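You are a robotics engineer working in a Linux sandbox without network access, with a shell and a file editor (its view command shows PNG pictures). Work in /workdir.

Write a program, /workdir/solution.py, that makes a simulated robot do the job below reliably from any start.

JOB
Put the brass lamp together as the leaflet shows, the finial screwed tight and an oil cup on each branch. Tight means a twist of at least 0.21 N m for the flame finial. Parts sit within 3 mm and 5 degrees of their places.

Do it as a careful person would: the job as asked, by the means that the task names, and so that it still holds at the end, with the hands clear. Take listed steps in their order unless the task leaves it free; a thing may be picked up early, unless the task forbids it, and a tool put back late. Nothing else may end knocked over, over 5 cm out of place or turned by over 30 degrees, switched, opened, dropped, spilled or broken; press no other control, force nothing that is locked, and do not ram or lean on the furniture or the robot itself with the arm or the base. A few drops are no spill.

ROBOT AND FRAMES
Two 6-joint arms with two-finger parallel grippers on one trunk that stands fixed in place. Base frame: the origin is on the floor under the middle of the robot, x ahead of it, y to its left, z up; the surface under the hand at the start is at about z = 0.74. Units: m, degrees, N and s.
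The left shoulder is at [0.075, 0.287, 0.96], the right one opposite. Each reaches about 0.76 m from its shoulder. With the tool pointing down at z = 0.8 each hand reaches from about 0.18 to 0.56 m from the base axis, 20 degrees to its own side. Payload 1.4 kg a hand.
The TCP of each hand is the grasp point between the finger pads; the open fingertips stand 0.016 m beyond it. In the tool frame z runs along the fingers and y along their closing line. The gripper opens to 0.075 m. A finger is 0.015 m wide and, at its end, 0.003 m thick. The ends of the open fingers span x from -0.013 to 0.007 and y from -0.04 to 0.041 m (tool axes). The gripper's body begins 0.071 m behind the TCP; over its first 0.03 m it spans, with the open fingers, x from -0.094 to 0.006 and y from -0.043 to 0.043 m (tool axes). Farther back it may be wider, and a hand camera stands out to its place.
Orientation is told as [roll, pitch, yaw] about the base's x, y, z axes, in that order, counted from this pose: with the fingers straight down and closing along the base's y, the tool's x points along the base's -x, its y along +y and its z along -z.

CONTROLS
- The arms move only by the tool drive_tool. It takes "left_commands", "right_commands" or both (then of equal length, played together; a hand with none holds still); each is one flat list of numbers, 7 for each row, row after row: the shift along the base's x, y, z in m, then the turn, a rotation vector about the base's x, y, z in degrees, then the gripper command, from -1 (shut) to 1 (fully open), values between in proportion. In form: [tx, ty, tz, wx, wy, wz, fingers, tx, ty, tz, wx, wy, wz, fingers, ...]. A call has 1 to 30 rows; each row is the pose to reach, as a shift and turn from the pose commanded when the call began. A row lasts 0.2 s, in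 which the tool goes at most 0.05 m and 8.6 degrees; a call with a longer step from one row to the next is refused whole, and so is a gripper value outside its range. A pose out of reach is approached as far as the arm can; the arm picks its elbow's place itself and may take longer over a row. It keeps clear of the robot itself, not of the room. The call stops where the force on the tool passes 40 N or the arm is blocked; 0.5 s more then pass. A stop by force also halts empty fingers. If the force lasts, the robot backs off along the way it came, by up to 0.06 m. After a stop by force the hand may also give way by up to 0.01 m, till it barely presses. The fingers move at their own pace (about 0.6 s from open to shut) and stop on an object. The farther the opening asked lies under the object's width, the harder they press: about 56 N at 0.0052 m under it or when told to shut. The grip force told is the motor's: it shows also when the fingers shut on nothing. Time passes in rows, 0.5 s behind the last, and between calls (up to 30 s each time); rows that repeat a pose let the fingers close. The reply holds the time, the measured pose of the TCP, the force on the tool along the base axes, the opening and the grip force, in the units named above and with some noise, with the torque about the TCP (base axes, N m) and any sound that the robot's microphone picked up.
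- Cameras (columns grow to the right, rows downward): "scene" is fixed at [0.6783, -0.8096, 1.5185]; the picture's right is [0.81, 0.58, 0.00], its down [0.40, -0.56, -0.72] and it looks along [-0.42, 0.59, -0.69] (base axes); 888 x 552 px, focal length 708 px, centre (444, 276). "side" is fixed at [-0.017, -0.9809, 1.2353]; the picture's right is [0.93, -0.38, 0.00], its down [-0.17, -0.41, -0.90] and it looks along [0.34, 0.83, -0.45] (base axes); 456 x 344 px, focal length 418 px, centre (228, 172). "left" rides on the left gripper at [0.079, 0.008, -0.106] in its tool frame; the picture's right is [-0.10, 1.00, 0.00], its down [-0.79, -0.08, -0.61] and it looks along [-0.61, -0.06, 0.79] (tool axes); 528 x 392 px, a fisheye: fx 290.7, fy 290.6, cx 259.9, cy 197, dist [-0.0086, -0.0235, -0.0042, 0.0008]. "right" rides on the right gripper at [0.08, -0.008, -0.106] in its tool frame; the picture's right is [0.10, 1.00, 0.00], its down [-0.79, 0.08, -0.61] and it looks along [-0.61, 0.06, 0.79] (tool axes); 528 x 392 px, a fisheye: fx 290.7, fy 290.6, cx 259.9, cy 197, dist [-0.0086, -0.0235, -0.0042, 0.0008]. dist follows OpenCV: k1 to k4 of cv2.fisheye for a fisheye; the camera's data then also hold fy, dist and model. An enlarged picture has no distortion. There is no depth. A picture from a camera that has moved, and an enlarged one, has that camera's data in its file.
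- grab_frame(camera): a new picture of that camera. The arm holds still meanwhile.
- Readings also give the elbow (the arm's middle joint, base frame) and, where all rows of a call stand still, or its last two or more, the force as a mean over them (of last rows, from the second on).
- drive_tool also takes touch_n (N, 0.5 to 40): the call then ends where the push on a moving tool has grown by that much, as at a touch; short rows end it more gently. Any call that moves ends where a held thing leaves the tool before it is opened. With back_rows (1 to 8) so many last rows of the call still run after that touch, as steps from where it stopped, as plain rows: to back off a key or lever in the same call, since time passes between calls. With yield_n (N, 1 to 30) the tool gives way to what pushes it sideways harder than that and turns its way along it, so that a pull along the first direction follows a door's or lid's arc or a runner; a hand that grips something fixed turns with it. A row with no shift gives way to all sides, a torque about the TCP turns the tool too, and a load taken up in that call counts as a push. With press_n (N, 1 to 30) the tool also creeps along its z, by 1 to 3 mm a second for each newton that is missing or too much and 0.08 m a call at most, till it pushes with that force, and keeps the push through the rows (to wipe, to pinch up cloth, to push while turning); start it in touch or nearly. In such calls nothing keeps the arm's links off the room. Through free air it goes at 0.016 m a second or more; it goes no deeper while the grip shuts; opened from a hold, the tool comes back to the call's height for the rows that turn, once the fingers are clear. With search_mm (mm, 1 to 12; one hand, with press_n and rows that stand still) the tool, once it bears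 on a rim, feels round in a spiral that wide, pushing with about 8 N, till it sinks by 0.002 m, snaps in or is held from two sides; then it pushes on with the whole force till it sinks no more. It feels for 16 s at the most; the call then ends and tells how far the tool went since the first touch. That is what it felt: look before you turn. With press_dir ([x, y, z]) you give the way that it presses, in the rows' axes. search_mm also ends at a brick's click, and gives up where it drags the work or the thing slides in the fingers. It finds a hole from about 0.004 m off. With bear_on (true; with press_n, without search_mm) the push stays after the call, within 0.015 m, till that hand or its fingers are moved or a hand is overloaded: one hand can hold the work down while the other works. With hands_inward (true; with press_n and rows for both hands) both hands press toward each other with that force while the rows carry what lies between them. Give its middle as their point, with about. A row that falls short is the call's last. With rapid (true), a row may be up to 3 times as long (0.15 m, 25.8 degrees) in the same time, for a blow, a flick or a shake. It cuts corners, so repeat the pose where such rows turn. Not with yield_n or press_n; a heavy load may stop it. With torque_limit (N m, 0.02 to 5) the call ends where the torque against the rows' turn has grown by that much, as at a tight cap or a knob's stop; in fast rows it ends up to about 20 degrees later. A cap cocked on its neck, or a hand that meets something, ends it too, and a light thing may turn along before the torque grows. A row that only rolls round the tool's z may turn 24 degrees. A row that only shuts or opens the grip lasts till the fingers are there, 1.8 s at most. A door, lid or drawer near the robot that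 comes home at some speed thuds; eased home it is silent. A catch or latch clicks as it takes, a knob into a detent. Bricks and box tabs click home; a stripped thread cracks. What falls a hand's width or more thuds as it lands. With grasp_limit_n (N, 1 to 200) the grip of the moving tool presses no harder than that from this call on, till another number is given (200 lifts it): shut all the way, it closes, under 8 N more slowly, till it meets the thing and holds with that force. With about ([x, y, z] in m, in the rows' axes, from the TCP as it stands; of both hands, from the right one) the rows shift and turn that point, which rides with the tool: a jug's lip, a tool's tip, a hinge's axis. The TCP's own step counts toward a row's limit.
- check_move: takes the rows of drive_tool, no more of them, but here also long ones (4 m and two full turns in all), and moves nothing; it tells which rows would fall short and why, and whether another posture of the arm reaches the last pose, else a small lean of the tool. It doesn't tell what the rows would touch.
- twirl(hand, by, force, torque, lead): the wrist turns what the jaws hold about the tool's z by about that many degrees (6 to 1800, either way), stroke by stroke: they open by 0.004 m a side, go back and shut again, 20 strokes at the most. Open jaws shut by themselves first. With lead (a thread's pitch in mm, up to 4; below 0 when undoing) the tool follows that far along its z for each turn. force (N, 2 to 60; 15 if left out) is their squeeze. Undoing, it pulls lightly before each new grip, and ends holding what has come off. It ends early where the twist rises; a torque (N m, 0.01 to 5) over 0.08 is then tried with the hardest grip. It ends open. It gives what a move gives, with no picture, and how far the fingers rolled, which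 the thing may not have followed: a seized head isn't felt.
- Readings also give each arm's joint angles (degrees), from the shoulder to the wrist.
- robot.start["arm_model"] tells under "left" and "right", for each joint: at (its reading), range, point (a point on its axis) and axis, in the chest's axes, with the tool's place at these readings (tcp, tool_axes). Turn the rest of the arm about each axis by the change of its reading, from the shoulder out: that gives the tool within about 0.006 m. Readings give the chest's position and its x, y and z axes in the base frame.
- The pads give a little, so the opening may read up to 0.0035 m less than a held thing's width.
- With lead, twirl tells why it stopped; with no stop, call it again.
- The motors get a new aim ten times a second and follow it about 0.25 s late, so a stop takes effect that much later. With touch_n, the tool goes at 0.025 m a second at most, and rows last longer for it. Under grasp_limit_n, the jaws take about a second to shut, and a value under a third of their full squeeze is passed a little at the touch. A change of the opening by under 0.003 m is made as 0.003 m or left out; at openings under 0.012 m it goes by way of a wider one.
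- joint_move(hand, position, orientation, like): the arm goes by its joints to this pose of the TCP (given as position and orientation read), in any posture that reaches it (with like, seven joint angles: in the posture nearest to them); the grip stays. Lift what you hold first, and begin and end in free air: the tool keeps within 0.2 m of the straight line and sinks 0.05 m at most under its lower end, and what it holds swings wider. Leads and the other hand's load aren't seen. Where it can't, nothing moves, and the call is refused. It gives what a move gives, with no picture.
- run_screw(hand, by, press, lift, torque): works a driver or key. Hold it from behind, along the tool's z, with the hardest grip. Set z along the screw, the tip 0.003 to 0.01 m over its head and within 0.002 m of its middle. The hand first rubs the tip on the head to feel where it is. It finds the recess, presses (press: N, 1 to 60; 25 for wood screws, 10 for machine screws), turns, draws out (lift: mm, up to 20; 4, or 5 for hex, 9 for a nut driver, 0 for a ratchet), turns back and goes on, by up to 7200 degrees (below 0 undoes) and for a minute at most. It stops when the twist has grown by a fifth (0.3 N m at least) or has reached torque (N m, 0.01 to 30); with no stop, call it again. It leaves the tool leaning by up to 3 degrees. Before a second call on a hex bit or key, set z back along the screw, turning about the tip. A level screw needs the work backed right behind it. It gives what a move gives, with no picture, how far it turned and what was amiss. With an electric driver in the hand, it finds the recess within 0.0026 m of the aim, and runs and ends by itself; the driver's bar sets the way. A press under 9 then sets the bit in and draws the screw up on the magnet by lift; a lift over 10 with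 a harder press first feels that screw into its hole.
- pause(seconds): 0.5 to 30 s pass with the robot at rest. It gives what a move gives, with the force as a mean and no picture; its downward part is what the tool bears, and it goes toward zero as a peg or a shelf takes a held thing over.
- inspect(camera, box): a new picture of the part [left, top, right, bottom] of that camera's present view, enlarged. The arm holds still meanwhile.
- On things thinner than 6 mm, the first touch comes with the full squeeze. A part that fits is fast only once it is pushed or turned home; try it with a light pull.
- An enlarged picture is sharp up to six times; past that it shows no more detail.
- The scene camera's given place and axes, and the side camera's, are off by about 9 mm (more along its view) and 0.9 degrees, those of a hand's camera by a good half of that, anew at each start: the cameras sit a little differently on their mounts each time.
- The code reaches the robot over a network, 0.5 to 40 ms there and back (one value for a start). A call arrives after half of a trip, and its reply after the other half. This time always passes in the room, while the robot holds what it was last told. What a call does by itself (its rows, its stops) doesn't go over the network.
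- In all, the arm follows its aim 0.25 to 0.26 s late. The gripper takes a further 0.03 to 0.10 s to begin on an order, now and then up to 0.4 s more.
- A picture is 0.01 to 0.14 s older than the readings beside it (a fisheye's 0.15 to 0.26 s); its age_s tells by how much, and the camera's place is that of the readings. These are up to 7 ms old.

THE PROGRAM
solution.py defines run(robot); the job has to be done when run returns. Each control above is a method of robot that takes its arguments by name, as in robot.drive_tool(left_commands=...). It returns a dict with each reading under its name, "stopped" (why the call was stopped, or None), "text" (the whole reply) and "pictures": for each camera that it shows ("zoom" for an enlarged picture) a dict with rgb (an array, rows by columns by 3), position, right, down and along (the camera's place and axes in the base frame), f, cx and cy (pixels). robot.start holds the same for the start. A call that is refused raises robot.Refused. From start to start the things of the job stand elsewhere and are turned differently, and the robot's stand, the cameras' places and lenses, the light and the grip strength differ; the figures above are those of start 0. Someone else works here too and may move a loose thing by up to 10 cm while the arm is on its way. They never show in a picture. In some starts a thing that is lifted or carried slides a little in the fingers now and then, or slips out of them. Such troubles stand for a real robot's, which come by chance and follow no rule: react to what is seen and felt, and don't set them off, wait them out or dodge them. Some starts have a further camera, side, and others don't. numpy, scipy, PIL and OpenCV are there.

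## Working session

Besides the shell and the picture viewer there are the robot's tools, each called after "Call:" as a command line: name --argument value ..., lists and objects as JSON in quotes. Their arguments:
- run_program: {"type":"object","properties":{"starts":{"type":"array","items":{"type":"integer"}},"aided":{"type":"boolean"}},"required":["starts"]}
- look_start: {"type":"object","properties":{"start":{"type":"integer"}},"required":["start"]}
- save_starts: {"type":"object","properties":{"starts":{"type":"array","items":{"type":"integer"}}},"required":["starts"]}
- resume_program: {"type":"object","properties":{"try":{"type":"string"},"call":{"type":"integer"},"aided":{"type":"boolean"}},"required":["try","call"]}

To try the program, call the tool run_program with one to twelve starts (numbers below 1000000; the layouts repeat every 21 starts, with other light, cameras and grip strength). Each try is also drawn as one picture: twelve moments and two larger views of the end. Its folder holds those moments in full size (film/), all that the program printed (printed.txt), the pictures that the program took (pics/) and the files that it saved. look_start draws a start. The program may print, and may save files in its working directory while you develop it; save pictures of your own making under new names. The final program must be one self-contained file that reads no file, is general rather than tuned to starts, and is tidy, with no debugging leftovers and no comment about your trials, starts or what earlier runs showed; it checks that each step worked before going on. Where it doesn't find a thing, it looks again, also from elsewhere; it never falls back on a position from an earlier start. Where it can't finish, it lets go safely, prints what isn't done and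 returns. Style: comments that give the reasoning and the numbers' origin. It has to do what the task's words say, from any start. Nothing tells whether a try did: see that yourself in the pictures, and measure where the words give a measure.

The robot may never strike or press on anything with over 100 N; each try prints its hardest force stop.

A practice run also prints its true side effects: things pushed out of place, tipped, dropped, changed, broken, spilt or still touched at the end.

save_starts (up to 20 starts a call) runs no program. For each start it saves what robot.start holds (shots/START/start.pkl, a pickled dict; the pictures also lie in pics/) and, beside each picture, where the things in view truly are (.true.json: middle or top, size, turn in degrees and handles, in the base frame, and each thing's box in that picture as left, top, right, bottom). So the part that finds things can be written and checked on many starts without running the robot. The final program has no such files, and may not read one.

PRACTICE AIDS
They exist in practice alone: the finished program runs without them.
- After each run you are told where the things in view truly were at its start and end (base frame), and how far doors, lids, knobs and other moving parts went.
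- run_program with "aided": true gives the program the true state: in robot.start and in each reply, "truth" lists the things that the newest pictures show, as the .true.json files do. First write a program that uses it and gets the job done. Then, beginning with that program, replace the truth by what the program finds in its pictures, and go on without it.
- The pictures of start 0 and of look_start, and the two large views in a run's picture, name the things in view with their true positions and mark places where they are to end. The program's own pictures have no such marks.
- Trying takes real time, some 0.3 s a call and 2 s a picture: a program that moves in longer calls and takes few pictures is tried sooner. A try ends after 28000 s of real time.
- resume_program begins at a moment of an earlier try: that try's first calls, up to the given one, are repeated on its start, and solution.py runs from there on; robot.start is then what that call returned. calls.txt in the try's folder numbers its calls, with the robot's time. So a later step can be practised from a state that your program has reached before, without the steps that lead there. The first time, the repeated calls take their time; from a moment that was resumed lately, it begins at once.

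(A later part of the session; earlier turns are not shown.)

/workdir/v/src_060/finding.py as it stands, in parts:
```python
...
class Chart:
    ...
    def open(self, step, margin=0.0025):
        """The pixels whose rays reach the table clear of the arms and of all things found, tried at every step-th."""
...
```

Call:
run_program --starts '[193,194,195,196,197,198,199,200,201,202,203,204]'

```text
start 193: the program ran to its end; ended at 1575 s after 1538 calls; force stops 0; side effects: none; picture: runs/060_start193/film.png
truly, at the start (base frame, m): lamp foot middle [0.485, 0.042, 0.849], turned -89.0 degrees; drip dish middle [0.575, 0.21, 0.75], turned -90.0 degrees; stout lamp stem middle [0.47, 0.204, 0.76], turned -175.0 degrees; branch ring middle [0.66, 0.374, 0.749], turned 115.0 degrees; slim lamp stem middle [0.411, 0.316, 0.765], turned -130.0 degrees; star oil bowl middle [0.492, 0.448, 0.753], turned 81.0 degrees; lamp bead middle [0.414, 0.267, 0.747], turned 5.0 degrees; lamp branch middle [0.417, -0.278, 0.748], turned 111.0 degrees; small oil cup middle [0.404, 0.164, 0.754], turned 85.0 degrees; lamp branch middle [0.63, -0.128, 0.767], turned -126.0 degrees; small oil cup middle [0.45, -0.137, 0.754], turned -101.0 degrees; lamp branch middle [0.39, -0.108, 0.748], turned -125.0 degrees; small oil cup middle [0.542, -0.36, 0.754], turned 14.0 degrees; lamp branch middle [0.724, -0.007, 0.748], turned -59.0 degrees; small oil cup middle [0.455, -0.425, 0.754], turned -8.0 degrees; flame finial middle [0.692, 0.201, 0.749], turned 95.0 degrees
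truly, at the end (base frame, m): lamp foot middle [0.485, 0.042, 0.849], turned -89.0 degrees; drip dish middle [0.486, 0.042, 0.79], turned -45.0 degrees; stout lamp stem middle [0.486, 0.042, 0.82], turned -120.0 degrees; branch ring middle [0.485, 0.042, 0.849], turned 52.0 degrees; slim lamp stem middle [0.486, 0.042, 0.883], turned 163.0 degrees; star oil bowl middle [0.486, 0.042, 0.921], turned 62.0 degrees; lamp bead middle [0.485, 0.042, 0.941], turned 5.0 degrees; lamp branch middle [0.445, 0.074, 0.864], turned 142.0 degrees; small oil cup middle [0.536, 0.106, 0.89], turned 56.0 degrees; lamp branch middle [0.454, 0.001, 0.864], turned -128.0 degrees; small oil cup middle [0.422, 0.092, 0.89], turned -104.0 degrees; lamp branch middle [0.526, 0.011, 0.864], turned -38.0 degrees; small oil cup middle [0.55, -0.007, 0.89], turned 145.0 degrees; lamp branch middle [0.517, 0.083, 0.864], turned 52.0 degrees; small oil cup middle [0.436, -0.022, 0.89], turned 14.0 degrees; flame finial middle [0.485, 0.042, 0.978], turned 63.0 degrees
Mishap in fitting a stout: the stout is not where it was.
The lamp is together, and its finial is tight at 0.46 N m.

start 194: the program ran to its end; ended at 1429 s after 1401 calls; force stops 0; side effects: none; picture: runs/060_start194/film.png
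truly, at the start (base frame, m): lamp foot middle [0.528, 0.065, 0.849], turned -97.0 degrees; drip dish middle [0.485, 0.224, 0.75], turned -100.0 degrees; stout lamp stem middle [0.345, 0.487, 0.76], turned 14.0 degrees; branch ring middle [0.317, 0.06, 0.749], turned -8.0 degrees; slim lamp stem middle [0.341, 0.228, 0.765], turned -113.0 degrees; star oil bowl middle [0.437, 0.486, 0.753], turned -176.0 degrees; lamp bead middle [0.624, 0.316, 0.747], turned -127.0 degrees; lamp branch middle [0.588, -0.31, 0.748], turned 19.0 degrees; small oil cup middle [0.463, -0.362, 0.754], turned -148.0 degrees; lamp branch middle [0.47, -0.176, 0.767], turned -10.0 degrees; small oil cup middle [0.399, 0.091, 0.754], turned 98.0 degrees; lamp branch middle [0.635, -0.07, 0.753], turned 11.0 degrees; small oil cup middle [0.348, -0.201, 0.754], turned -109.0 degrees; lamp branch middle [0.345, -0.056, 0.748], turned 129.0 degrees; small oil cup middle [0.41, -0.084, 0.754], turned 33.0 degrees; flame finial middle [0.615, 0.206, 0.749], turned -76.0 degrees
truly, at the end (base frame, m): lamp foot middle [0.525, 0.066, 0.849], turned -102.0 degrees; drip dish middle [0.525, 0.066, 0.79], turned 171.0 degrees; stout lamp stem middle [0.526, 0.066, 0.82], turned -5.0 degrees; branch ring middle [0.525, 0.067, 0.849], turned -67.0 degrees; slim lamp stem middle [0.525, 0.067, 0.883], turned -173.0 degrees; star oil bowl middle [0.525, 0.067, 0.921], turned 172.0 degrees; lamp bead middle [0.525, 0.066, 0.941], turned 176.0 degrees; lamp branch middle [0.505, 0.114, 0.864], turned 113.0 degrees; small oil cup middle [0.557, -0.008, 0.89], turned -42.0 degrees; lamp branch middle [0.545, 0.02, 0.864], turned -67.0 degrees; small oil cup middle [0.45, 0.034, 0.89], turned 173.0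 degrees; lamp branch middle [0.478, 0.046, 0.864], turned -157.0 degrees; small oil cup middle [0.6, 0.098, 0.89], turned -93.0 degrees; lamp branch middle [0.572, 0.087, 0.864], turned 23.0 degrees; small oil cup middle [0.494, 0.141, 0.89], turned 25.0 degrees; flame finial middle [0.525, 0.067, 0.978], turned -111.0 degrees
The lamp is together, and its finial is tight at 0.50 N m.

start 195: the program ran to its end; ended at 1464 s after 1458 calls; force stops 0; side effects: none; picture: runs/060_start195/film.png
truly, at the start (base frame, m): lamp foot middle [0.45, -0.11, 0.849], turned -90.0 degrees; drip dish middle [0.611, 0.067, 0.75], turned -108.0 degrees; stout lamp stem middle [0.459, 0.131, 0.76], turned 8.0 degrees; branch ring middle [0.434, 0.024, 0.749], turned 163.0 degrees; slim lamp stem middle [0.32, -0.113, 0.765], turned 141.0 degrees; star oil bowl middle [0.612, 0.201, 0.753], turned 96.0 degrees; lamp bead middle [0.383, 0.299, 0.747], turned -9.0 degrees; lamp branch middle [0.415, -0.444, 0.753], turned -96.0 degrees; small oil cup middle [0.324, -0.256, 0.754], turned -5.0 degrees; lamp branch middle [0.631, -0.234, 0.748], turned -163.0 degrees; small oil cup middle [0.354, -0.333, 0.754], turned 67.0 degrees; lamp branch middle [0.335, -0.48, 0.748], turned 72.0 degrees; small oil cup middle [0.4, -0.254, 0.754], turned -13.0 degrees; lamp branch middle [0.668, -0.344, 0.748], turned 91.0 degrees; small oil cup middle [0.592, -0.168, 0.754], turned 173.0 degrees; flame finial middle [0.598, -0.049, 0.749], turned -118.0 degrees
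truly, at the end (base frame, m): lamp foot middle [0.45, -0.11, 0.849], turned -90.0 degrees; drip dish middle [0.45, -0.11, 0.79], turned -173.0 degrees; stout lamp stem middle [0.45, -0.11, 0.82], turned -26.0 degrees; branch ring middle [0.45, -0.109, 0.849], turned -90.0 degrees; slim lamp stem middle [0.449, -0.11, 0.883], turned -3.0 degrees; star oil bowl middle [0.45, -0.109, 0.921], turned 43.0 degrees; lamp bead middle [0.45, -0.11, 0.941], turned 7.0 degrees; lamp branch middle [0.45, -0.161, 0.864], turned -90.0 degrees; small oil cup middle [0.45, -0.029, 0.89], turned 6.0 degrees; lamp branch middle [0.449, -0.058, 0.864], turned 90.0 degrees; small oil cup middle [0.531, -0.109, 0.89], turned 125.0 degrees; lamp branch middle [0.398, -0.11, 0.864], turned -180.0 degrees; small oil cup middle [0.451, -0.19, 0.89], turned 7.0 degrees; lamp branch middle [0.501, -0.109, 0.864], turned 0.0 degrees; small oil cup middle [0.369, -0.11, 0.89], turned 151.0 degrees; flame finial middle [0.45, -0.11, 0.978], turned 62.0 degrees
Mishap in fitting a dish: the left arm was stopped: stopped in row 6 (left hand): the held thing left the tool; the commanded pose is now the measured one.
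The lamp is together, and its finial is tight at 0.38 N m.

start 196: the program ran to its end; ended at 1639 s after 1542 calls; force stops 0; side effects: none; picture: runs/060_start196/film.png
truly, at the start (base frame, m): lamp foot middle [0.451, 0.046, 0.849], turned -90.0 degrees; drip dish middle [0.547, 0.211, 0.75], turned 8.0 degrees; stout lamp stem middle [0.428, 0.201, 0.76], turned -97.0 degrees; branch ring middle [0.357, 0.25, 0.749], turned -97.0 degrees; slim lamp stem middle [0.375, 0.427, 0.765], turned 56.0 degrees; star oil bowl middle [0.513, 0.491, 0.753], turned 155.0 degrees; lamp bead middle [0.429, 0.378, 0.747], turned -85.0 degrees; lamp branch middle [0.348, 0.174, 0.748], turned -3.0 degrees; small oil cup middle [0.582, 0.074, 0.754], turned 126.0 degrees; lamp branch middle [0.317, -0.197, 0.748], turned -96.0 degrees; small oil cup middle [0.403, -0.185, 0.754], turned -36.0 degrees; lamp branch middle [0.725, -0.071, 0.748], turned -168.0 degrees; small oil cup middle [0.322, -0.015, 0.754], turned 161.0 degrees; lamp branch middle [0.407, -0.289, 0.748], turned 101.0 degrees; small oil cup middle [0.681, -0.191, 0.754], turned 90.0 degrees; flame finial middle [0.531, 0.363, 0.749], turned 166.0 degrees
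truly, at the end (base frame, m): lamp foot middle [0.451, 0.046, 0.849], turned -90.0 degrees; drip dish middle [0.452, 0.046, 0.79], turned 23.0 degrees; stout lamp stem middle [0.452, 0.046, 0.82], turned -70.0 degrees; branch ring middle [0.452, 0.046, 0.849], turned 125.0 degrees; slim lamp stem middle [0.452, 0.046, 0.883], turned -157.0 degrees; star oil bowl middle [0.452, 0.046, 0.921], turned 126.0 degrees; lamp bead middle [0.451, 0.046, 0.941], turned -82.0 degrees; lamp branch middle [0.481, 0.004, 0.864], turned -55.0 degrees; small oil cup middle [0.519, 0.091, 0.89], turned 125.0 degrees; lamp branch middle [0.423, 0.088, 0.864], turned 125.0 degrees; small oil cup middle [0.406, 0.113, 0.89], turned -28.0 degrees; lamp branch middle [0.41, 0.016, 0.864], turned -145.0 degrees; small oil cup middle [0.385, -0.001, 0.89], turned 123.0 degrees; lamp branch middle [0.494, 0.075, 0.864], turned 35.0 degrees; small oil cup middle [0.499, -0.021, 0.89], turned 153.0 degrees; flame finial middle [0.451, 0.046, 0.978], turned 68.0 degrees
Mishap in fitting a branch: the right arm was stopped: stopped in row 6 (right hand): the held thing left the tool; the commanded pose is now the measured one.
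Mishap in fitting a branch: a pose is out of the left arm's reach.
The lamp is together, and its finial is tight at 0.38 N m.

start 197: the program ran to its end; ended at 1448 s after 1429 calls; force stops 0; side effects: none; picture: runs/060_start197/film.png
truly, at the start (base frame, m): lamp foot middle [0.486, -0.028, 0.849], turned -88.0 degrees; drip dish middle [0.49, 0.217, 0.75], turned -116.0 degrees; stout lamp stem middle [0.468, 0.325, 0.76], turned -76.0 degrees; branch ring middle [0.367, 0.143, 0.749], turned -175.0 degrees; slim lamp stem middle [0.414, 0.349, 0.765], turned -171.0 degrees; star oil bowl middle [0.574, 0.367, 0.753], turned 142.0 degrees; lamp bead middle [0.377, 0.271, 0.747], turned -69.0 degrees; lamp branch middle [0.648, 0.11, 0.748], turned 118.0 degrees; small oil cup middle [0.353, -0.177, 0.754], turned 64.0 degrees; lamp branch middle [0.65, -0.259, 0.748], turned 57.0 degrees; small oil cup middle [0.347, -0.428, 0.754], turned 114.0 degrees; lamp branch middle [0.495, -0.264, 0.768], turned 1.0 degrees; small oil cup middle [0.376, -0.303, 0.754], turned -77.0 degrees; lamp branch middle [0.528, -0.335, 0.767], turned 32.0 degrees; small oil cup middle [0.519, -0.418, 0.754], turned 86.0 degrees; flame finial middle [0.632, -0.096, 0.749], turned -28.0 degrees
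truly, at the end (base frame, m): lamp foot middle [0.487, -0.028, 0.849], turned -89.0 degrees; drip dish middle [0.487, -0.028, 0.79], turned -172.0 degrees; stout lamp stem middle [0.487, -0.028, 0.82], turned 145.0 degrees; branch ring middle [0.487, -0.028, 0.849], turned 70.0 degrees; slim lamp stem middle [0.487, -0.028, 0.883], turned -35.0 degrees; star oil bowl middle [0.486, -0.028, 0.921], turned 121.0 degrees; lamp bead middle [0.487, -0.028, 0.941], turned -60.0 degrees; lamp branch middle [0.505, 0.02, 0.864], turned 70.0 degrees; small oil cup middle [0.411, -0.002, 0.89], turned 74.0 degrees; lamp branch middle [0.47, -0.077, 0.864], turned -110.0 degrees; small oil cup middle [0.564, -0.055, 0.89], turned -63.0 degrees; lamp branch middle [0.439, -0.011, 0.864], turned 160.0 degrees; small oil cup middle [0.515, 0.048, 0.89], turned -70.0 degrees; lamp branch middle [0.535, -0.046, 0.864], turned -19.0 degrees; small oil cup middle [0.46, -0.105, 0.89], turned 161.0 degrees; flame finial middle [0.486, -0.028, 0.978], turned -13.0 degrees
The lamp is together, and its finial is tight at 0.41 N m.

start 198: the program ran to its end; ended at 1453 s after 1366 calls; force stops 0; side effects: none; picture: runs/060_start198/film.png
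truly, at the start (base frame, m): lamp foot middle [0.35, -0.11, 0.849], turned -90.0 degrees; drip dish middle [0.384, 0.051, 0.75], turned -87.0 degrees; stout lamp stem middle [0.523, 0.017, 0.76], turned -88.0 degrees; branch ring middle [0.347, 0.328, 0.749], turned 170.0 degrees; slim lamp stem middle [0.218, 0.209, 0.765], turned 93.0 degrees; star oil bowl middle [0.418, 0.193, 0.753], turned -173.0 degrees; lamp bead middle [0.275, 0.128, 0.747], turned 129.0 degrees; lamp branch middle [0.267, 0.033, 0.748], turned -80.0 degrees; small oil cup middle [0.481, -0.054, 0.754], turned -64.0 degrees; lamp branch middle [0.444, -0.384, 0.767], turned -130.0 degrees; small oil cup middle [0.512, -0.492, 0.754], turned -101.0 degrees; lamp branch middle [0.235, -0.113, 0.748], turned -109.0 degrees; small oil cup middle [0.527, -0.145, 0.754], turned 5.0 degrees; lamp branch middle [0.388, -0.576, 0.748], turned 7.0 degrees; small oil cup middle [0.263, -0.374, 0.754], turned 129.0 degrees; flame finial middle [0.53, -0.308, 0.749], turned -111.0 degrees
truly, at the end (base frame, m): lamp foot middle [0.35, -0.11, 0.849], turned -90.0 degrees; drip dish middle [0.351, -0.11, 0.79], turned -97.0 degrees; stout lamp stem middle [0.351, -0.11, 0.82], turned -128.0 degrees; branch ring middle [0.351, -0.111, 0.849], turned 74.0 degrees; slim lamp stem middle [0.351, -0.11, 0.883], turned 63.0 degrees; star oil bowl middle [0.35, -0.111, 0.921], turned -167.0 degrees; lamp bead middle [0.351, -0.11, 0.941], turned 99.0 degrees; lamp branch middle [0.4, -0.125, 0.864], turned -16.0 degrees; small oil cup middle [0.373, -0.033, 0.89], turned -96.0 degrees; lamp branch middle [0.337, -0.16, 0.864], turned -106.0 degrees; small oil cup middle [0.273, -0.088, 0.89], turned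 -81.0 degrees; lamp branch middle [0.301, -0.097, 0.864], turned 164.0 degrees; small oil cup middle [0.329, -0.188, 0.89], turned 10.0 degrees; lamp branch middle [0.365, -0.061, 0.864], turned 74.0 degrees; small oil cup middle [0.429, -0.133, 0.89], turned -135.0 degrees; flame finial middle [0.35, -0.11, 0.978], turned 153.0 degrees
Mishap in fitting a ring: the fingers do not get round the ring.
Mishap in fitting a finial: the right arm was stopped: stopped in row 7 (right hand): the held thing left the tool; the commanded pose is now the measured one.
The lamp is together, and its finial is tight at 0.42 N m.

start 199: the program ran to its end; ended at 1398 s after 1330 calls; force stops 0; side effects: none; picture: runs/060_start199/film.png
truly, at the start (base frame, m): lamp foot middle [0.499, -0.044, 0.849], turned -87.0 degrees; drip dish middle [0.615, 0.105, 0.75], turned -86.0 degrees; stout lamp stem middle [0.387, 0.36, 0.76], turned -136.0 degrees; branch ring middle [0.44, 0.175, 0.749], turned -6.0 degrees; slim lamp stem middle [0.638, 0.296, 0.765], turned -87.0 degrees; star oil bowl middle [0.492, 0.371, 0.753], turned 22.0 degrees; lamp bead middle [0.369, 0.234, 0.747], turned 20.0 degrees; lamp branch middle [0.637, -0.018, 0.748], turned -39.0 degrees; small oil cup middle [0.376, -0.13, 0.754], turned -180.0 degrees; lamp branch middle [0.371, -0.014, 0.748], turned -77.0 degrees; small oil cup middle [0.459, -0.406, 0.754], turned -94.0 degrees; lamp branch middle [0.614, -0.268, 0.767], turned 161.0 degrees; small oil cup middle [0.365, -0.277, 0.754], turned 132.0 degrees; lamp branch middle [0.609, -0.398, 0.748], turned 65.0 degrees; small oil cup middle [0.414, -0.52, 0.754], turned -9.0 degrees; flame finial middle [0.453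, -0.187, 0.749], turned 109.0 degrees
truly, at the end (base frame, m): lamp foot middle [0.499, -0.044, 0.849], turned -87.0 degrees; drip dish middle [0.499, -0.044, 0.79], turned -68.0 degrees; stout lamp stem middle [0.499, -0.044, 0.82], turned -156.0 degrees; branch ring middle [0.499, -0.044, 0.849], turned 58.0 degrees; slim lamp stem middle [0.498, -0.044, 0.883], turned -60.0 degrees; star oil bowl middle [0.498, -0.044, 0.921], turned 19.0 degrees; lamp bead middle [0.499, -0.044, 0.941], turned -48.0 degrees; lamp branch middle [0.542, -0.071, 0.864], turned -32.0 degrees; small oil cup middle [0.431, -0.001, 0.89], turned -168.0 degrees; lamp branch middle [0.456, -0.016, 0.864], turned 148.0 degrees; small oil cup middle [0.568, -0.086, 0.89], turned -68.0 degrees; lamp branch middle [0.472, -0.087, 0.864], turned -122.0 degrees; small oil cup middle [0.543, 0.024, 0.89], turned 89.0 degrees; lamp branch middle [0.527, -0.001, 0.864], turned 58.0 degrees; small oil cup middle [0.456, -0.112, 0.89], turned 124.0 degrees; flame finial middle [0.499, -0.044, 0.978], turned 46.0 degrees
The lamp is together, and its finial is tight at 0.36 N m.

start 200: the program ran to its end; ended at 1622 s after 1594 calls; force stops 0; side effects: none; picture: runs/060_start200/film.png
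truly, at the start (base frame, m): lamp foot middle [0.456, 0.033, 0.849], turned 96.0 degrees; drip dish middle [0.427, 0.256, 0.75], turned -106.0 degrees; stout lamp stem middle [0.388, 0.438, 0.76], turned -27.0 degrees; branch ring middle [0.313, 0.198, 0.749], turned 27.0 degrees; slim lamp stem middle [0.547, 0.239, 0.765], turned -128.0 degrees; star oil bowl middle [0.567, 0.434, 0.753], turned 130.0 degrees; lamp bead middle [0.613, 0.165, 0.747], turned 112.0 degrees; lamp branch middle [0.609, -0.09, 0.748], turned 104.0 degrees; small oil cup middle [0.587, 0.087, 0.754], turned -16.0 degrees; lamp branch middle [0.308, 0.041, 0.748], turned -53.0 degrees; small oil cup middle [0.676, -0.218, 0.754], turned -63.0 degrees; lamp branch middle [0.419, -0.356, 0.748], turned -107.0 degrees; small oil cup middle [0.401, -0.208, 0.754], turned -166.0 degrees; lamp branch middle [0.382, -0.12, 0.748], turned 76.0 degrees; small oil cup middle [0.482, -0.354, 0.754], turned -64.0 degrees; flame finial middle [0.338, -0.028, 0.749], turned 9.0 degrees
truly, at the end (base frame, m): lamp foot middle [0.456, 0.033, 0.849], turned 96.0 degrees; drip dish middle [0.457, 0.032, 0.79], turned -107.0 degrees; stout lamp stem middle [0.457, 0.033, 0.82], turned -17.0 degrees; branch ring middle [0.457, 0.033, 0.849], turned -98.0 degrees; slim lamp stem middle [0.457, 0.033, 0.883], turned 110.0 degrees; star oil bowl middle [0.457, 0.033, 0.921], turned 62.0 degrees; lamp bead middle [0.456, 0.033, 0.941], turned 34.0 degrees; lamp branch middle [0.406, 0.04, 0.864], turned 172.0 degrees; small oil cup middle [0.469, 0.113, 0.89], turned -1.0 degrees; lamp branch middle [0.45, -0.018, 0.864], turned -98.0 degrees; small oil cup middle [0.538, 0.022, 0.89], turned -29.0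 degrees; lamp branch middle [0.464, 0.084, 0.864], turned 82.0 degrees; small oil cup middle [0.377, 0.044, 0.89], turned -117.0 degrees; lamp branch middle [0.508, 0.026, 0.864], turned -8.0 degrees; small oil cup middle [0.447, -0.047, 0.89], turned -44.0 degrees; flame finial middle [0.456, 0.033, 0.978], turned 26.0 degrees
Mishap in fitting a branch: the branch does not go on.
Mishap in fitting a bead: the bead is not where it was.
The lamp is together, and its finial is tight at 0.57 N m.

start 201: the program ran to its end; ended at 1451 s after 1460 calls; force stops 0; side effects: none; picture: runs/060_start201/film.png
truly, at the start (base frame, m): lamp foot middle [0.451, 0.013, 0.849], turned -91.0 degrees; drip dish middle [0.527, 0.181, 0.75], turned -2.0 degrees; stout lamp stem middle [0.433, 0.241, 0.76], turned 62.0 degrees; branch ring middle [0.403, 0.144, 0.749], turned -151.0 degrees; slim lamp stem middle [0.376, 0.219, 0.765], turned -78.0 degrees; star oil bowl middle [0.583, 0.401, 0.753], turned -151.0 degrees; lamp bead middle [0.353, 0.286, 0.747], turned 30.0 degrees; lamp branch middle [0.418, -0.121, 0.766], turned 62.0 degrees; small oil cup middle [0.335, -0.151, 0.754], turned 148.0 degrees; lamp branch middle [0.315, 0.089, 0.748], turned 97.0 degrees; small oil cup middle [0.367, -0.44, 0.754], turned 89.0 degrees; lamp branch middle [0.596, 0.021, 0.748], turned 22.0 degrees; small oil cup middle [0.442, -0.373, 0.754], turned 56.0 degrees; lamp branch middle [0.669, -0.161, 0.748], turned -150.0 degrees; small oil cup middle [0.36, -0.271, 0.754], turned -66.0 degrees; flame finial middle [0.641, 0.22, 0.749], turned 174.0 degrees
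truly, at the end (base frame, m): lamp foot middle [0.449, 0.014, 0.849], turned -93.0 degrees; drip dish middle [0.45, 0.013, 0.79], turned 66.0 degrees; stout lamp stem middle [0.449, 0.013, 0.82], turned 110.0 degrees; branch ring middle [0.449, 0.013, 0.849], turned 1.0 degrees; slim lamp stem middle [0.449, 0.013, 0.883], turned 60.0 degrees; star oil bowl middle [0.449, 0.014, 0.921], turned 144.0 degrees; lamp bead middle [0.45, 0.014, 0.941], turned -83.0 degrees; lamp branch middle [0.45, -0.038, 0.864], turned -89.0 degrees; small oil cup middle [0.368, 0.011, 0.89], turned -170.0 degrees; lamp branch middle [0.397, 0.012, 0.864], turned -179.0 degrees; small oil cup middle [0.53, 0.016, 0.89], turned -149.0 degrees; lamp branch middle [0.5, 0.015, 0.864], turned 1.0 degrees; small oil cup middle [0.451, -0.068, 0.89], turned -173.0 degrees; lamp branch middle [0.448, 0.064, 0.864], turned 91.0 degrees; small oil cup middle [0.448, 0.094, 0.89], turned -62.0 degrees; flame finial middle [0.449, 0.014, 0.978], turned 48.0 degrees
The lamp is together, and its finial is tight at 0.38 N m.

start 202: the program ran to its end; ended at 1585 s after 1622 calls; force stops 0; side effects: none; picture: runs/060_start202/film.png
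truly, at the start (base frame, m): lamp foot middle [0.489, -0.042, 0.849], turned -91.0 degrees; drip dish middle [0.449, 0.285, 0.75], turned -72.0 degrees; stout lamp stem middle [0.362, -0.056, 0.76], turned -71.0 degrees; branch ring middle [0.659, -0.023, 0.749], turned 86.0 degrees; slim lamp stem middle [0.534, 0.105, 0.765], turned 35.0 degrees; star oil bowl middle [0.625, 0.283, 0.753], turned -37.0 degrees; lamp bead middle [0.386, 0.154, 0.747], turned 90.0 degrees; lamp branch middle [0.499, -0.413, 0.748], turned -11.0 degrees; small oil cup middle [0.599, 0.128, 0.754], turned -16.0 degrees; lamp branch middle [0.619, -0.26, 0.766], turned -136.0 degrees; small oil cup middle [0.433, -0.325, 0.754], turned -58.0 degrees; lamp branch middle [0.671, -0.426, 0.748], turned 151.0 degrees; small oil cup middle [0.38, -0.21, 0.754], turned 20.0 degrees; lamp branch middle [0.444, -0.192, 0.753], turned 79.0 degrees; small oil cup middle [0.528, -0.512, 0.754], turned -57.0 degrees; flame finial middle [0.419, 0.086, 0.749], turned -33.0 degrees
truly, at the end (base frame, m): lamp foot middle [0.49, -0.04, 0.849], turned -95.0 degrees; drip dish middle [0.49, -0.04, 0.79], turned -41.0 degrees; stout lamp stem middle [0.49, -0.041, 0.82], turned -72.0 degrees; branch ring middle [0.49, -0.04, 0.849], turned 139.0 degrees; slim lamp stem middle [0.49, -0.04, 0.883], turned 165.0 degrees; star oil bowl middle [0.49, -0.04, 0.921], turned -60.0 degrees; lamp bead middle [0.489, -0.04, 0.941], turned 27.0 degrees; lamp branch middle [0.457, -0.079, 0.864], turned -131.0 degrees; small oil cup middle [0.429, 0.013, 0.89], turned -35.0 degrees; lamp branch middle [0.529, -0.074, 0.864], turned -41.0 degrees; small oil cup middle [0.552, -0.093, 0.89], turned -20.0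 degrees; lamp branch middle [0.524, -0.002, 0.864], turned 49.0 degrees; small oil cup middle [0.544, 0.021, 0.89], turned -53.0 degrees; lamp branch middle [0.451, -0.007, 0.864], turned 139.0 degrees; small oil cup middle [0.438, -0.102, 0.89], turned 26.0 degrees; flame finial middle [0.49, -0.04, 0.978], turned -117.0 degrees
Mishap in tightening the finial: the right arm was stopped: stopped in row 9 (right hand): the held thing left the tool; the commanded pose is now the measured one.
The lamp is together, and its finial is tight at 0.29 N m.

start 203: the program ran to its end; ended at 1615 s after 1555 calls; force stops 0; side effects: none; picture: runs/060_start203/film.png
truly, at the start (base frame, m): lamp foot middle [0.45, -0.01, 0.849], turned -90.0 degrees; drip dish middle [0.625, 0.138, 0.75], turned 121.0 degrees; stout lamp stem middle [0.377, 0.098, 0.76], turned 179.0 degrees; branch ring middle [0.529, 0.302, 0.749], turned -168.0 degrees; slim lamp stem middle [0.483, 0.119, 0.765], turned -22.0 degrees; star oil bowl middle [0.375, 0.327, 0.753], turned 129.0 degrees; lamp bead middle [0.516, 0.397, 0.747], turned -100.0 degrees; lamp branch middle [0.351, -0.294, 0.748], turned -42.0 degrees; small oil cup middle [0.59, -0.008, 0.754], turned -20.0 degrees; lamp branch middle [0.614, -0.374, 0.748], turned 45.0 degrees; small oil cup middle [0.402, -0.134, 0.754], turned 24.0 degrees; lamp branch middle [0.326, -0.136, 0.748], turned -96.0 degrees; small oil cup middle [0.706, -0.182, 0.754], turned 105.0 degrees; lamp branch middle [0.456, -0.414, 0.748], turned -47.0 degrees; small oil cup middle [0.356, -0.407, 0.754], turned 157.0 degrees; flame finial middle [0.327, -0.039, 0.749], turned 16.0 degrees
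truly, at the end (base frame, m): lamp foot middle [0.45, -0.01, 0.849], turned -90.0 degrees; drip dish middle [0.45, -0.01, 0.79], turned 61.0 degrees; stout lamp stem middle [0.45, -0.011, 0.82], turned 163.0 degrees; branch ring middle [0.45, -0.01, 0.849], turned 116.0 degrees; slim lamp stem middle [0.45, -0.01, 0.883], turned -99.0 degrees; star oil bowl middle [0.45, -0.01, 0.921], turned 16.0 degrees; lamp bead middle [0.451, -0.01, 0.941], turned 136.0 degrees; lamp branch middle [0.496, 0.013, 0.864], turned 26.0 degrees; small oil cup middle [0.523, 0.026, 0.89], turned 164.0 degrees; lamp branch middle [0.404, -0.033, 0.864], turned -154.0 degrees; small oil cup middle [0.377, -0.046, 0.89], turned 33.0 degrees; lamp branch middle [0.472, -0.056, 0.864], turned -64.0 degrees; small oil cup middle [0.414, 0.063, 0.89], turned 72.0 degrees; lamp branch middle [0.427, 0.037, 0.864], turned 116.0 degrees; small oil cup middle [0.486, -0.082, 0.89], turned -19.0 degrees; flame finial middle [0.45, -0.01, 0.978], turned -32.0 degrees
Mishap in fitting a slim: the right arm was stopped: stopped in row 8 (right hand): the held thing left the tool; the commanded pose is now the measured one.
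Mishap in fitting a branch: the right arm would fall short.
Mishap in fitting a cup: the cup is not where it was.
The lamp is together, and its finial is tight at 0.37 N m.

start 204: the program ran to its end; ended at 1597 s after 1509 calls; force stops 0; side effects: none; picture: runs/060_start204/film.png
truly, at the start (base frame, m): lamp foot middle [0.45, 0.09, 0.849], turned -90.0 degrees; drip dish middle [0.572, 0.279, 0.75], turned 167.0 degrees; stout lamp stem middle [0.359, 0.297, 0.76], turned 180.0 degrees; branch ring middle [0.434, 0.27, 0.749], turned -147.0 degrees; slim lamp stem middle [0.461, 0.362, 0.765], turned 51.0 degrees; star oil bowl middle [0.593, 0.427, 0.753], turned 130.0 degrees; lamp bead middle [0.53, 0.574, 0.747], turned -76.0 degrees; lamp branch middle [0.631, -0.162, 0.748], turned 67.0 degrees; small oil cup middle [0.341, -0.053, 0.754], turned -101.0 degrees; lamp branch middle [0.435, -0.085, 0.748], turned 75.0 degrees; small oil cup middle [0.574, 0.031, 0.754], turned 169.0 degrees; lamp branch middle [0.593, 0.105, 0.748], turned -176.0 degrees; small oil cup middle [0.383, -0.166, 0.754], turned -124.0 degrees; lamp branch middle [0.689, 0.022, 0.748], turned -122.0 degrees; small oil cup middle [0.458, -0.282, 0.754], turned 75.0 degrees; flame finial middle [0.328, 0.186, 0.749], turned 162.0 degrees
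truly, at the end (base frame, m): lamp foot middle [0.45, 0.09, 0.849], turned -90.0 degrees; drip dish middle [0.45, 0.09, 0.79], turned 74.0 degrees; stout lamp stem middle [0.451, 0.09, 0.82], turned -121.0 degrees; branch ring middle [0.451, 0.091, 0.849], turned 175.0 degrees; slim lamp stem middle [0.45, 0.09, 0.883], turned 178.0 degrees; star oil bowl middle [0.45, 0.09, 0.921], turned 72.0 degrees; lamp bead middle [0.45, 0.09, 0.941], turned -138.0 degrees; lamp branch middle [0.502, 0.085, 0.864], turned -5.0 degrees; small oil cup middle [0.459, 0.171, 0.89], turned -104.0 degrees; lamp branch middle [0.456, 0.142, 0.864], turned 85.0 degrees; small oil cup middle [0.532, 0.083, 0.89], turned 156.0 degrees; lamp branch middle [0.446, 0.039, 0.864], turned -95.0 degrees; small oil cup middle [0.37, 0.098, 0.89], turned -42.0 degrees; lamp branch middle [0.4, 0.096, 0.864], turned 175.0 degrees; small oil cup middle [0.443, 0.01, 0.89], turned 103.0 degrees; flame finial middle [0.45, 0.09, 0.978], turned 64.0 degrees
Mishap in fitting a branch: the right arm is held up.
The lamp is together, and its finial is tight at 0.39 N m.
```

```bash
cd /workdir; sed -n '/^class Spanner/,$p' src/turns.py; ls runs/060_start202; grep -n "held thing left" runs/060_start202/calls.txt | cut -c1-200; head -3 runs/060_start202/calls.txt | cut -c1-300
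```

```text
class Spanner:
    """The hand as a spanner for the finial.

    The rod's top is mostly too high and too far for the hand to stand over it and twirl, so the hand leans,
    takes the finial by its round base and swings round the rod, stroke by stroke."""
    OPEN, PAD, PINCH = 0.044, np.array([0, 0, 0.0095]), 0.009     # the fingertips stay clear of the bead
    PITCH = 0.00125     # m a turn: an M8 thread
    # N m, as a mean of three readings that each scatter by 0.04; the task asks for 0.21. A weak grip begins
    # to slide at about the lower figure, and at twice the higher one the whole lamp would turn.
    FIRM, TIGHT = 0.29, 0.36

    def __init__(self, bench):
        self.bench, choices = bench, []
        self.foot, self.bead, self.finial = (bench.fitted(kind)[0] for kind in ('foot', 'bead', 'finial'))
        for arm in bench.arms:
            azimuths = heading(self.foot.T[:3, 3] - SHOULDER[arm.side]) + np.arange(90, -91, -5.0)
            space = Space(bench, arm, [self.finial, self.bead], other=False)
            for self.tilt in (30, 40, 50, 60, 70):
                T = self.hand(azimuths, LEVELS['finial'] + 0.004)
                cost = strain(arm, T)
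                good = cost < 0.8
                good[good] = space.clearance(arm.reach(T[good])[0], self.OPEN) > 0.008
                first, last = stretch(good)
                spare = max(last - first - 24, 0) // 2
                arc, middle = slice(first + spare, last - spare + 1), T[(first + last) // 2]
                cost = 1.5 * cost[arc].mean() + self.tilt / 300 - len(azimuths[arc]) / 12 + self.foot.failed(arm, middle[None])[0]
                choices += [(cost, self.tilt, azimuths[arc], arm, middle)] * (len(azimuths[arc]) > 7)
        if not choices:
            raise Trouble('there is no room to turn the finial')
        _, self.tilt, arc, self.arm, middle = min(choices, key=lambda choice: choice[0])
        self.foot.failures.append((self.arm, middle))
        self.stations, self.errors = np.linspace(arc[0], arc[-1], 5), np.zeros((5, 6))
        self.azimuth = self.door = arc[0]
        log('spanner', self.arm.side, self.tilt, self.stations)  # DEV

    def hand(self, azimuth, height=None):
        R, height = tilted(azimuth, self.tilt), height or self.finial.frame.local[2, 3]
        return pose(R, apply(self.foot.T, [0, 0, height + self.PINCH]) - R @ self.PAD)

    def gap(self):
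        return self.finial.T[2, 3] - self.bead.T[2, 3] - (LEVELS['finial'] - LEVELS['bead'])

    def look(self):
        return compare(self.bench, whole(self.bead, self.finial), [self.arm.side])[0, 1] == 1

    def rehearse(self):
        """Go once round the arc with open fingers, and note at each station how the arm's reading errs."""
        bench, arm = self.bench, self.arm
        park(bench, bench.other(arm))
        arm.grip(self.OPEN)
        poses = self.hand(self.stations)
        ways = [Space(bench, arm).way_out(T, self.OPEN) for T in poses]
        door = np.argmax([min(room, 0.005) + 0.1 * norm(difference(end, poses[k])[:3]) + 0.0001 * k
                          for k, (end, room) in enumerate(ways)])
        at = self.door = self.stations[door]
        outer = ways[door][0]
        travel(bench, arm, outer)
        self.look()
        arm.follow([nudged(self.hand(at), 0.35 * difference(outer, self.hand(at)))])
        if not self.look() and not witnessed(bench, self.finial, self.bead):
            self.finial.fitted, self.finial.lost = False, True
            raise Trouble('the finial is not on the rod')
        if norm(difference(arm.T, self.hand(at))[:3]) > 0.06:
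            raise Trouble('the hand does not see the finial')
        for k in range(4, -1, -1):
            arm.follow(self.hand(np.linspace(at, self.stations[k], int(abs(at - self.stations[k]) / 8) + 2)))
            at = self.stations[k]
            self.look()
            self.errors[k] = difference(arm.read, arm.T)

    def swing(self, end, free):
        azimuths = np.linspace(self.azimuth, end, int(abs(end - self.azimuth) / 6) + 2)[1:]
        errors = np.array([np.interp(-azimuths, -self.stations, e) for e in self.errors.T]).T
        self.arm.steer(inverse(self.arm.side, np.array([*map(nudged, self.hand(azimuths), errors)]))[0], free)
        self.azimuth = end

    def follow_up(self, turned):
        """See how far the finial has gone with a stroke: all the way, or less where the fingers slid."""
        start, frame = self.finial.T, self.finial.frame
        self.foot.frame.loosen(resting(0.0005, 0))
        for share in (1, 0.75, 0.5, 0.25, 0):
            T = pose(turn(UP, -share * turned + heading(start[:3, 0])), start[:3, 3] - UP * self.PITCH * share * turned / 360)
            frame.put(T, doubt([0.0003, 0.0003, 0.0005], [0.5, 0.5, 12]), self.foot.frame)
            if self.look():
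                log('   stroke', turned, share, self.gap() * 1000, heading(self.finial.T[:3, 0]))  # DEV
                return True
        frame.put(start, doubt([0.0003, 0.0003, 0.001], [0.5, 0.5, 45]), self.foot.frame)
        return False

    def tighten(self, idle):
        """One stroke in short steps with the hardest grip, till the twist is high or stalls. Gives its peak."""
        arm, twists = self.arm, [0.0, 0.0]
        for end in np.arange(self.azimuth - 5, self.stations[-1] - 1, -5):
            self.swing(end, False)
            twists.append(arm.twist - idle)
            log('      twist', end, twists[-1], arm.force)  # DEV
            means = np.convolve(twists, np.ones(3) / 3, 'valid')
            if means[-1] > self.TIGHT or means[-1] < means.max() > self.FIRM:
                break
            arm.working = max(means[-1], 0)
        return means.max()

    def run(self):
        """Run the finial down in a light grip that would slide if it bound, and tighten it in short steps."""
        arm, first, last, idle, unseen, peak = self.arm, self.stations[0], self.stations[-1], [0.0], 0, 0.0
        self.rehearse()
        for _ in range(4500 // int(first - last)):
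            start, firm = first, peak > self.FIRM       # a twist that has stalled gets one more stroke
            near = firm or self.gap() < 0.0016 or idle[-1] > np.median(idle) + 0.15
            if near:
                # The flame is wider than the base: begin where the fingers shut beside it, not on its edges.
                starts = np.arange(first, last + 20, -5)
                start = starts[np.argmax(np.abs(wrapped(starts - heading(self.finial.T[:3, 0]), 180)) < 40)]
                self.swing(start, True)
            DEV.width = 0.026  # DEV
            arm.grip(0.0, 200 if near else 12)
            if arm.width < 0.015:
                raise Trouble('the fingers missed the finial')
            if near:
                peak = self.tighten(np.clip(np.median(idle), 0, 0.15))
                self.bench.twist = max(self.bench.twist, peak)
            else:
                self.swing(last, False)
                idle.append(arm.twist)
            turned, tight = start - self.azimuth, firm or peak > self.TIGHT
            self.bench.tight = tight and self.gap() < 0.003
            arm.relax()
            arm.grip(self.OPEN)
            self.swing(self.door if tight else first, True)
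            unseen = 0 if self.follow_up(turned) else unseen + 1
            if tight:
                withdraw(self.bench, arm)
                if not self.bench.tight:
                    raise Trouble('the finial binds before it is down')
                return
            if unseen > 1:
                raise Trouble('the finial is not to be seen between the fingers')
        raise Trouble('the finial does not get tight')
calls.txt
film
film.png
pics
printed.txt
solution.py
1 0.1 s check_move
2 1.8 s drive_tool
3 1.9 s check_move
```

View /workdir/runs/060_start202/film.png

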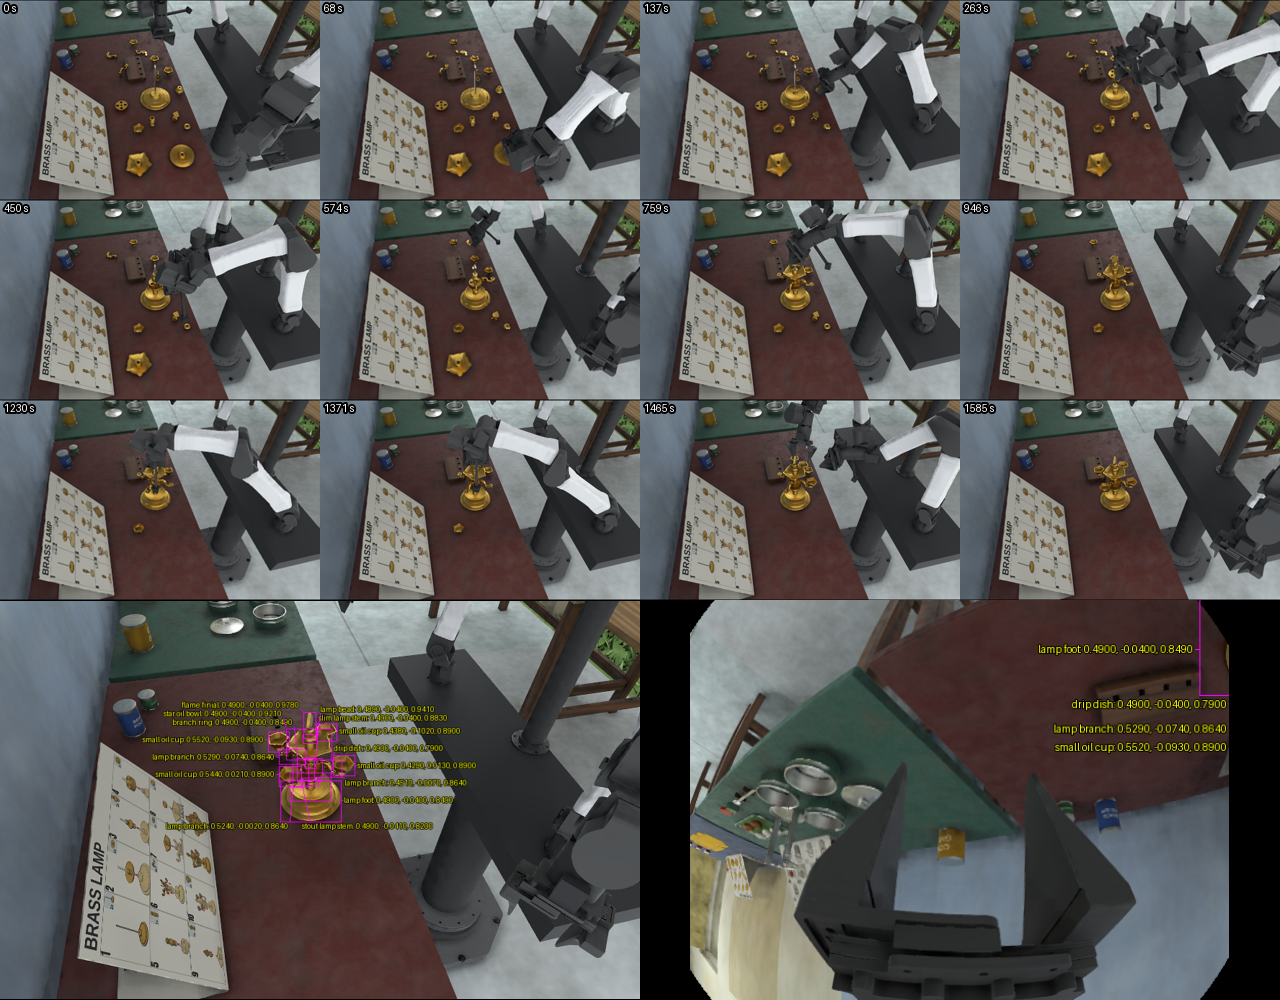

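```bash
cd /workdir; grep -h -o "tight at [0-9.]*" runs/0{37,42,49,50,60}_start*/printed.txt | awk '{print $3}' | sort -n | tr '\n' ' '; echo; python3 - <<'E'
import glob,re
for f in sorted(glob.glob('/workdir/runs/060_start*/calls.txt')):
    L=[l.split() for l in open(f)]
    s=''.join({'check_move':'c','drive_tool':'d','inspect':'i','grab_frame':'g'}.get(l[3],'?') for l in L)
    # runs of short moves without pictures
    runs=[(m.start(),float(L[m.start()][1]),m.group().count('d')) for m in re.finditer(r'[cd]+',s) if m.group().count('d')>=9 and float(L[m.start()][1])>850]
    print(f[-18:-10],[(int(t),n) for _,t,n in runs])
E
cat tools/tw.py
```

```text
0.29 0.31 0.34 0.36 0.37 0.37 0.37 0.38 0.38 0.38 0.38 0.39 0.39 0.39 0.39 0.39 0.39 0.40 0.40 0.40 0.40 0.40 0.41 0.41 0.41 0.42 0.42 0.44 0.44 0.46 0.46 0.50 0.52 0.57 
start193 [(872, 9), (1254, 30), (1293, 30), (1330, 18)]
start194 [(1067, 29), (1105, 20), (1134, 29), (1173, 18)]
start195 [(1101, 29), (1139, 20), (1168, 29), (1205, 18), (1233, 15)]
start196 [(900, 10), (950, 9), (1290, 15), (1316, 30), (1355, 17), (1381, 17)]
start197 [(1089, 30), (1129, 30), (1166, 17), (1191, 24), (1222, 18)]
start198 [(1224, 11)]
start199 [(1081, 30), (1120, 16), (1147, 21)]
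start200 [(855, 10), (925, 10), (1256, 20), (1285, 29), (1321, 18), (1349, 14)]
start201 [(1046, 16), (1072, 30), (1109, 18), (1137, 30), (1173, 16), (1198, 10)]
start202 [(1200, 29), (1237, 29), (1275, 20), (1305, 29), (1342, 22)]
start203 [(893, 9), (1216, 29), (1253, 19), (1280, 25)]
start204 [(881, 9), (1219, 29), (1258, 29), (1295, 19)]
import sys,glob
for f in sorted(sum((glob.glob('/workdir/runs/%s*/log.txt'%a) for a in sys.argv[1:]),[])):
    print('==',f.split('/')[-2]); out=''; tw=[]; on=False
    for l in open(f):
        w=l.split()
        if len(w)<2: continue
        if w[1]=='spanner': out+='\n%s %s | '%(w[0],' '.join(w[2:])); on=True
        elif w[1]=='twist': tw.append('%d'%round(100*float(w[3])))
        elif w[1]=='stroke' and on:
            out+=('['+' '.join(tw)+']' if tw else '')+'%s%s '%(w[4],'' if w[3]=='1' else '*'+w[3]); tw=[]
        elif w[1]=='TROUBLE' and on: out+=('['+' '.join(tw)+']' if tw else '')+' !%s %s'%(w[0],' '.join(w[2:])[-60:]); tw=[]
        elif w[1]=='PLAN': on=False
    print(out[1:900])
```

```bash
cd /workdir; python3 - <<'E'
import glob,numpy as np
for f in sorted(glob.glob('runs/03[1469]_*/log.txt')+glob.glob('runs/043_*/log.txt')):
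    strokes=[];tw=[]
    for l in open(f):
        w=l.split()
        if len(w)<2: continue
        if w[1]=='twist': tw.append(float(w[3]))
        elif w[1] in('stroke','TROUBLE') and tw: strokes.append((tw,w[3] if w[1]=='stroke' else 'T')); tw=[]
    if not strokes: continue
    pk=max(np.convolve([0,0]+t,np.ones(3)/3,'valid').max() for t,_ in strokes)
    if pk<0.365: print(f[5:-8],'%.2f'%pk,*['[%s]*%s'%(' '.join('%d'%round(100*x) for x in t),s) for t,s in strokes[-3:]])
E
ls runs/060_start202/pics | tail -130 | head -90 | grep png | tr '\n' ' '
```

```text
031_start89 0.36 [1 2 2 -1 0 2 2 -3 4 1 2 6 4 4 5 3 9 8 7 8 6 4 7 2]*1 [15 15 12 26 24 10 5 -14 12 27 63]*1 [27 34 48]*1
031_start92 0.35 [-3 -3 -5 -2 -1 -2 -3 -2 -1 -5 -3 -3 -1 -5 0]*1 [-3 0 0 -4 -3 0 4 -2 1 0 -4 6 7 9 8 12 14 17 17 18 28 27 29 28]*1 [-13 15 34 39 32 27]*1
031_start99 0.32 [4 1 8 4 4 8 10 4 5 10 3 1 2 6 6 3 4 -1 4 0 3 2 3 1 3]*1 [-1 1 3 6 3 5 1 4 0 6 2 0]*1 [5 5 8 9 12 13 17 22 21 24 26 35 33 28 27]*1
034_start105 0.34 [-4 -6 -2 -2 1 -1 -3 -3 -4 2 3 4 -3 -3 1 -3 -2 0 -3 -2 -2 -3 -4 -4 -2]*1 [1 4 10 1 3 3 7 2 10]*1 [14 16 9 48 26 27 25]*1
034_start98 0.34 [-3 0 -2 1 -7 1 2 -2 0 -2 1 2 -2 -1 -1 -1 -3 0 7 -1 -5 2 -2 3 1]*1 [5 -4 -3 -2 -1 -3 -8 -2 -4 -5 0]*1 [5 4 2 7 6 5 18 11 16 22 19 28 32 35 34 32 24]*1
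036_start111 0.34 [35 36 31 31]*1
039_start137 0.36 [-1 0 0 2 -3 -6 5 -5 -7]*1 [2 3 3 3 -1 0 1 4 14 4 9 7 11 16 26 19 24 23 30 35 34 35 26]*1 [4 -14 20 52 37]*1
039_start142 0.36 [1 0 2 3 -1 -1 0 1 2 -1 3 0 1 5 1 2 4 -3 1 -3 -2 -6 1 -2 -3]*1 [-3 -1 -5 0 -4 4 1 1 -3 -2 -7]*1 [1 7 8 6 10 4 14 20 18 21 30 37 42]*1
758_zoom.png 759_zoom.png 770_zoom.png 771_zoom.png 772_zoom.png 778_zoom.png 779_zoom.png 799_zoom.png 800_zoom.png 801_zoom.png 802_zoom.png 803_scene.png 809_zoom.png 812_zoom.png 818_zoom.png 823_zoom.png 824_zoom.png 825_zoom.png 826_zoom.png 827_zoom.png 831_zoom.png 832_zoom.png 839_zoom.png 840_zoom.png 849_zoom.png 850_zoom.png 856_zoom.png 857_zoom.png 882_zoom.png 883_zoom.png 884_zoom.png 885_zoom.png 893_zoom.png 894_zoom.png 897_zoom.png 898_zoom.png 914_zoom.png 915_zoom.png 916_zoom.png 917_zoom.png 918_scene.png 924_zoom.png 927_zoom.png 935_zoom.png 942_zoom.png 
```

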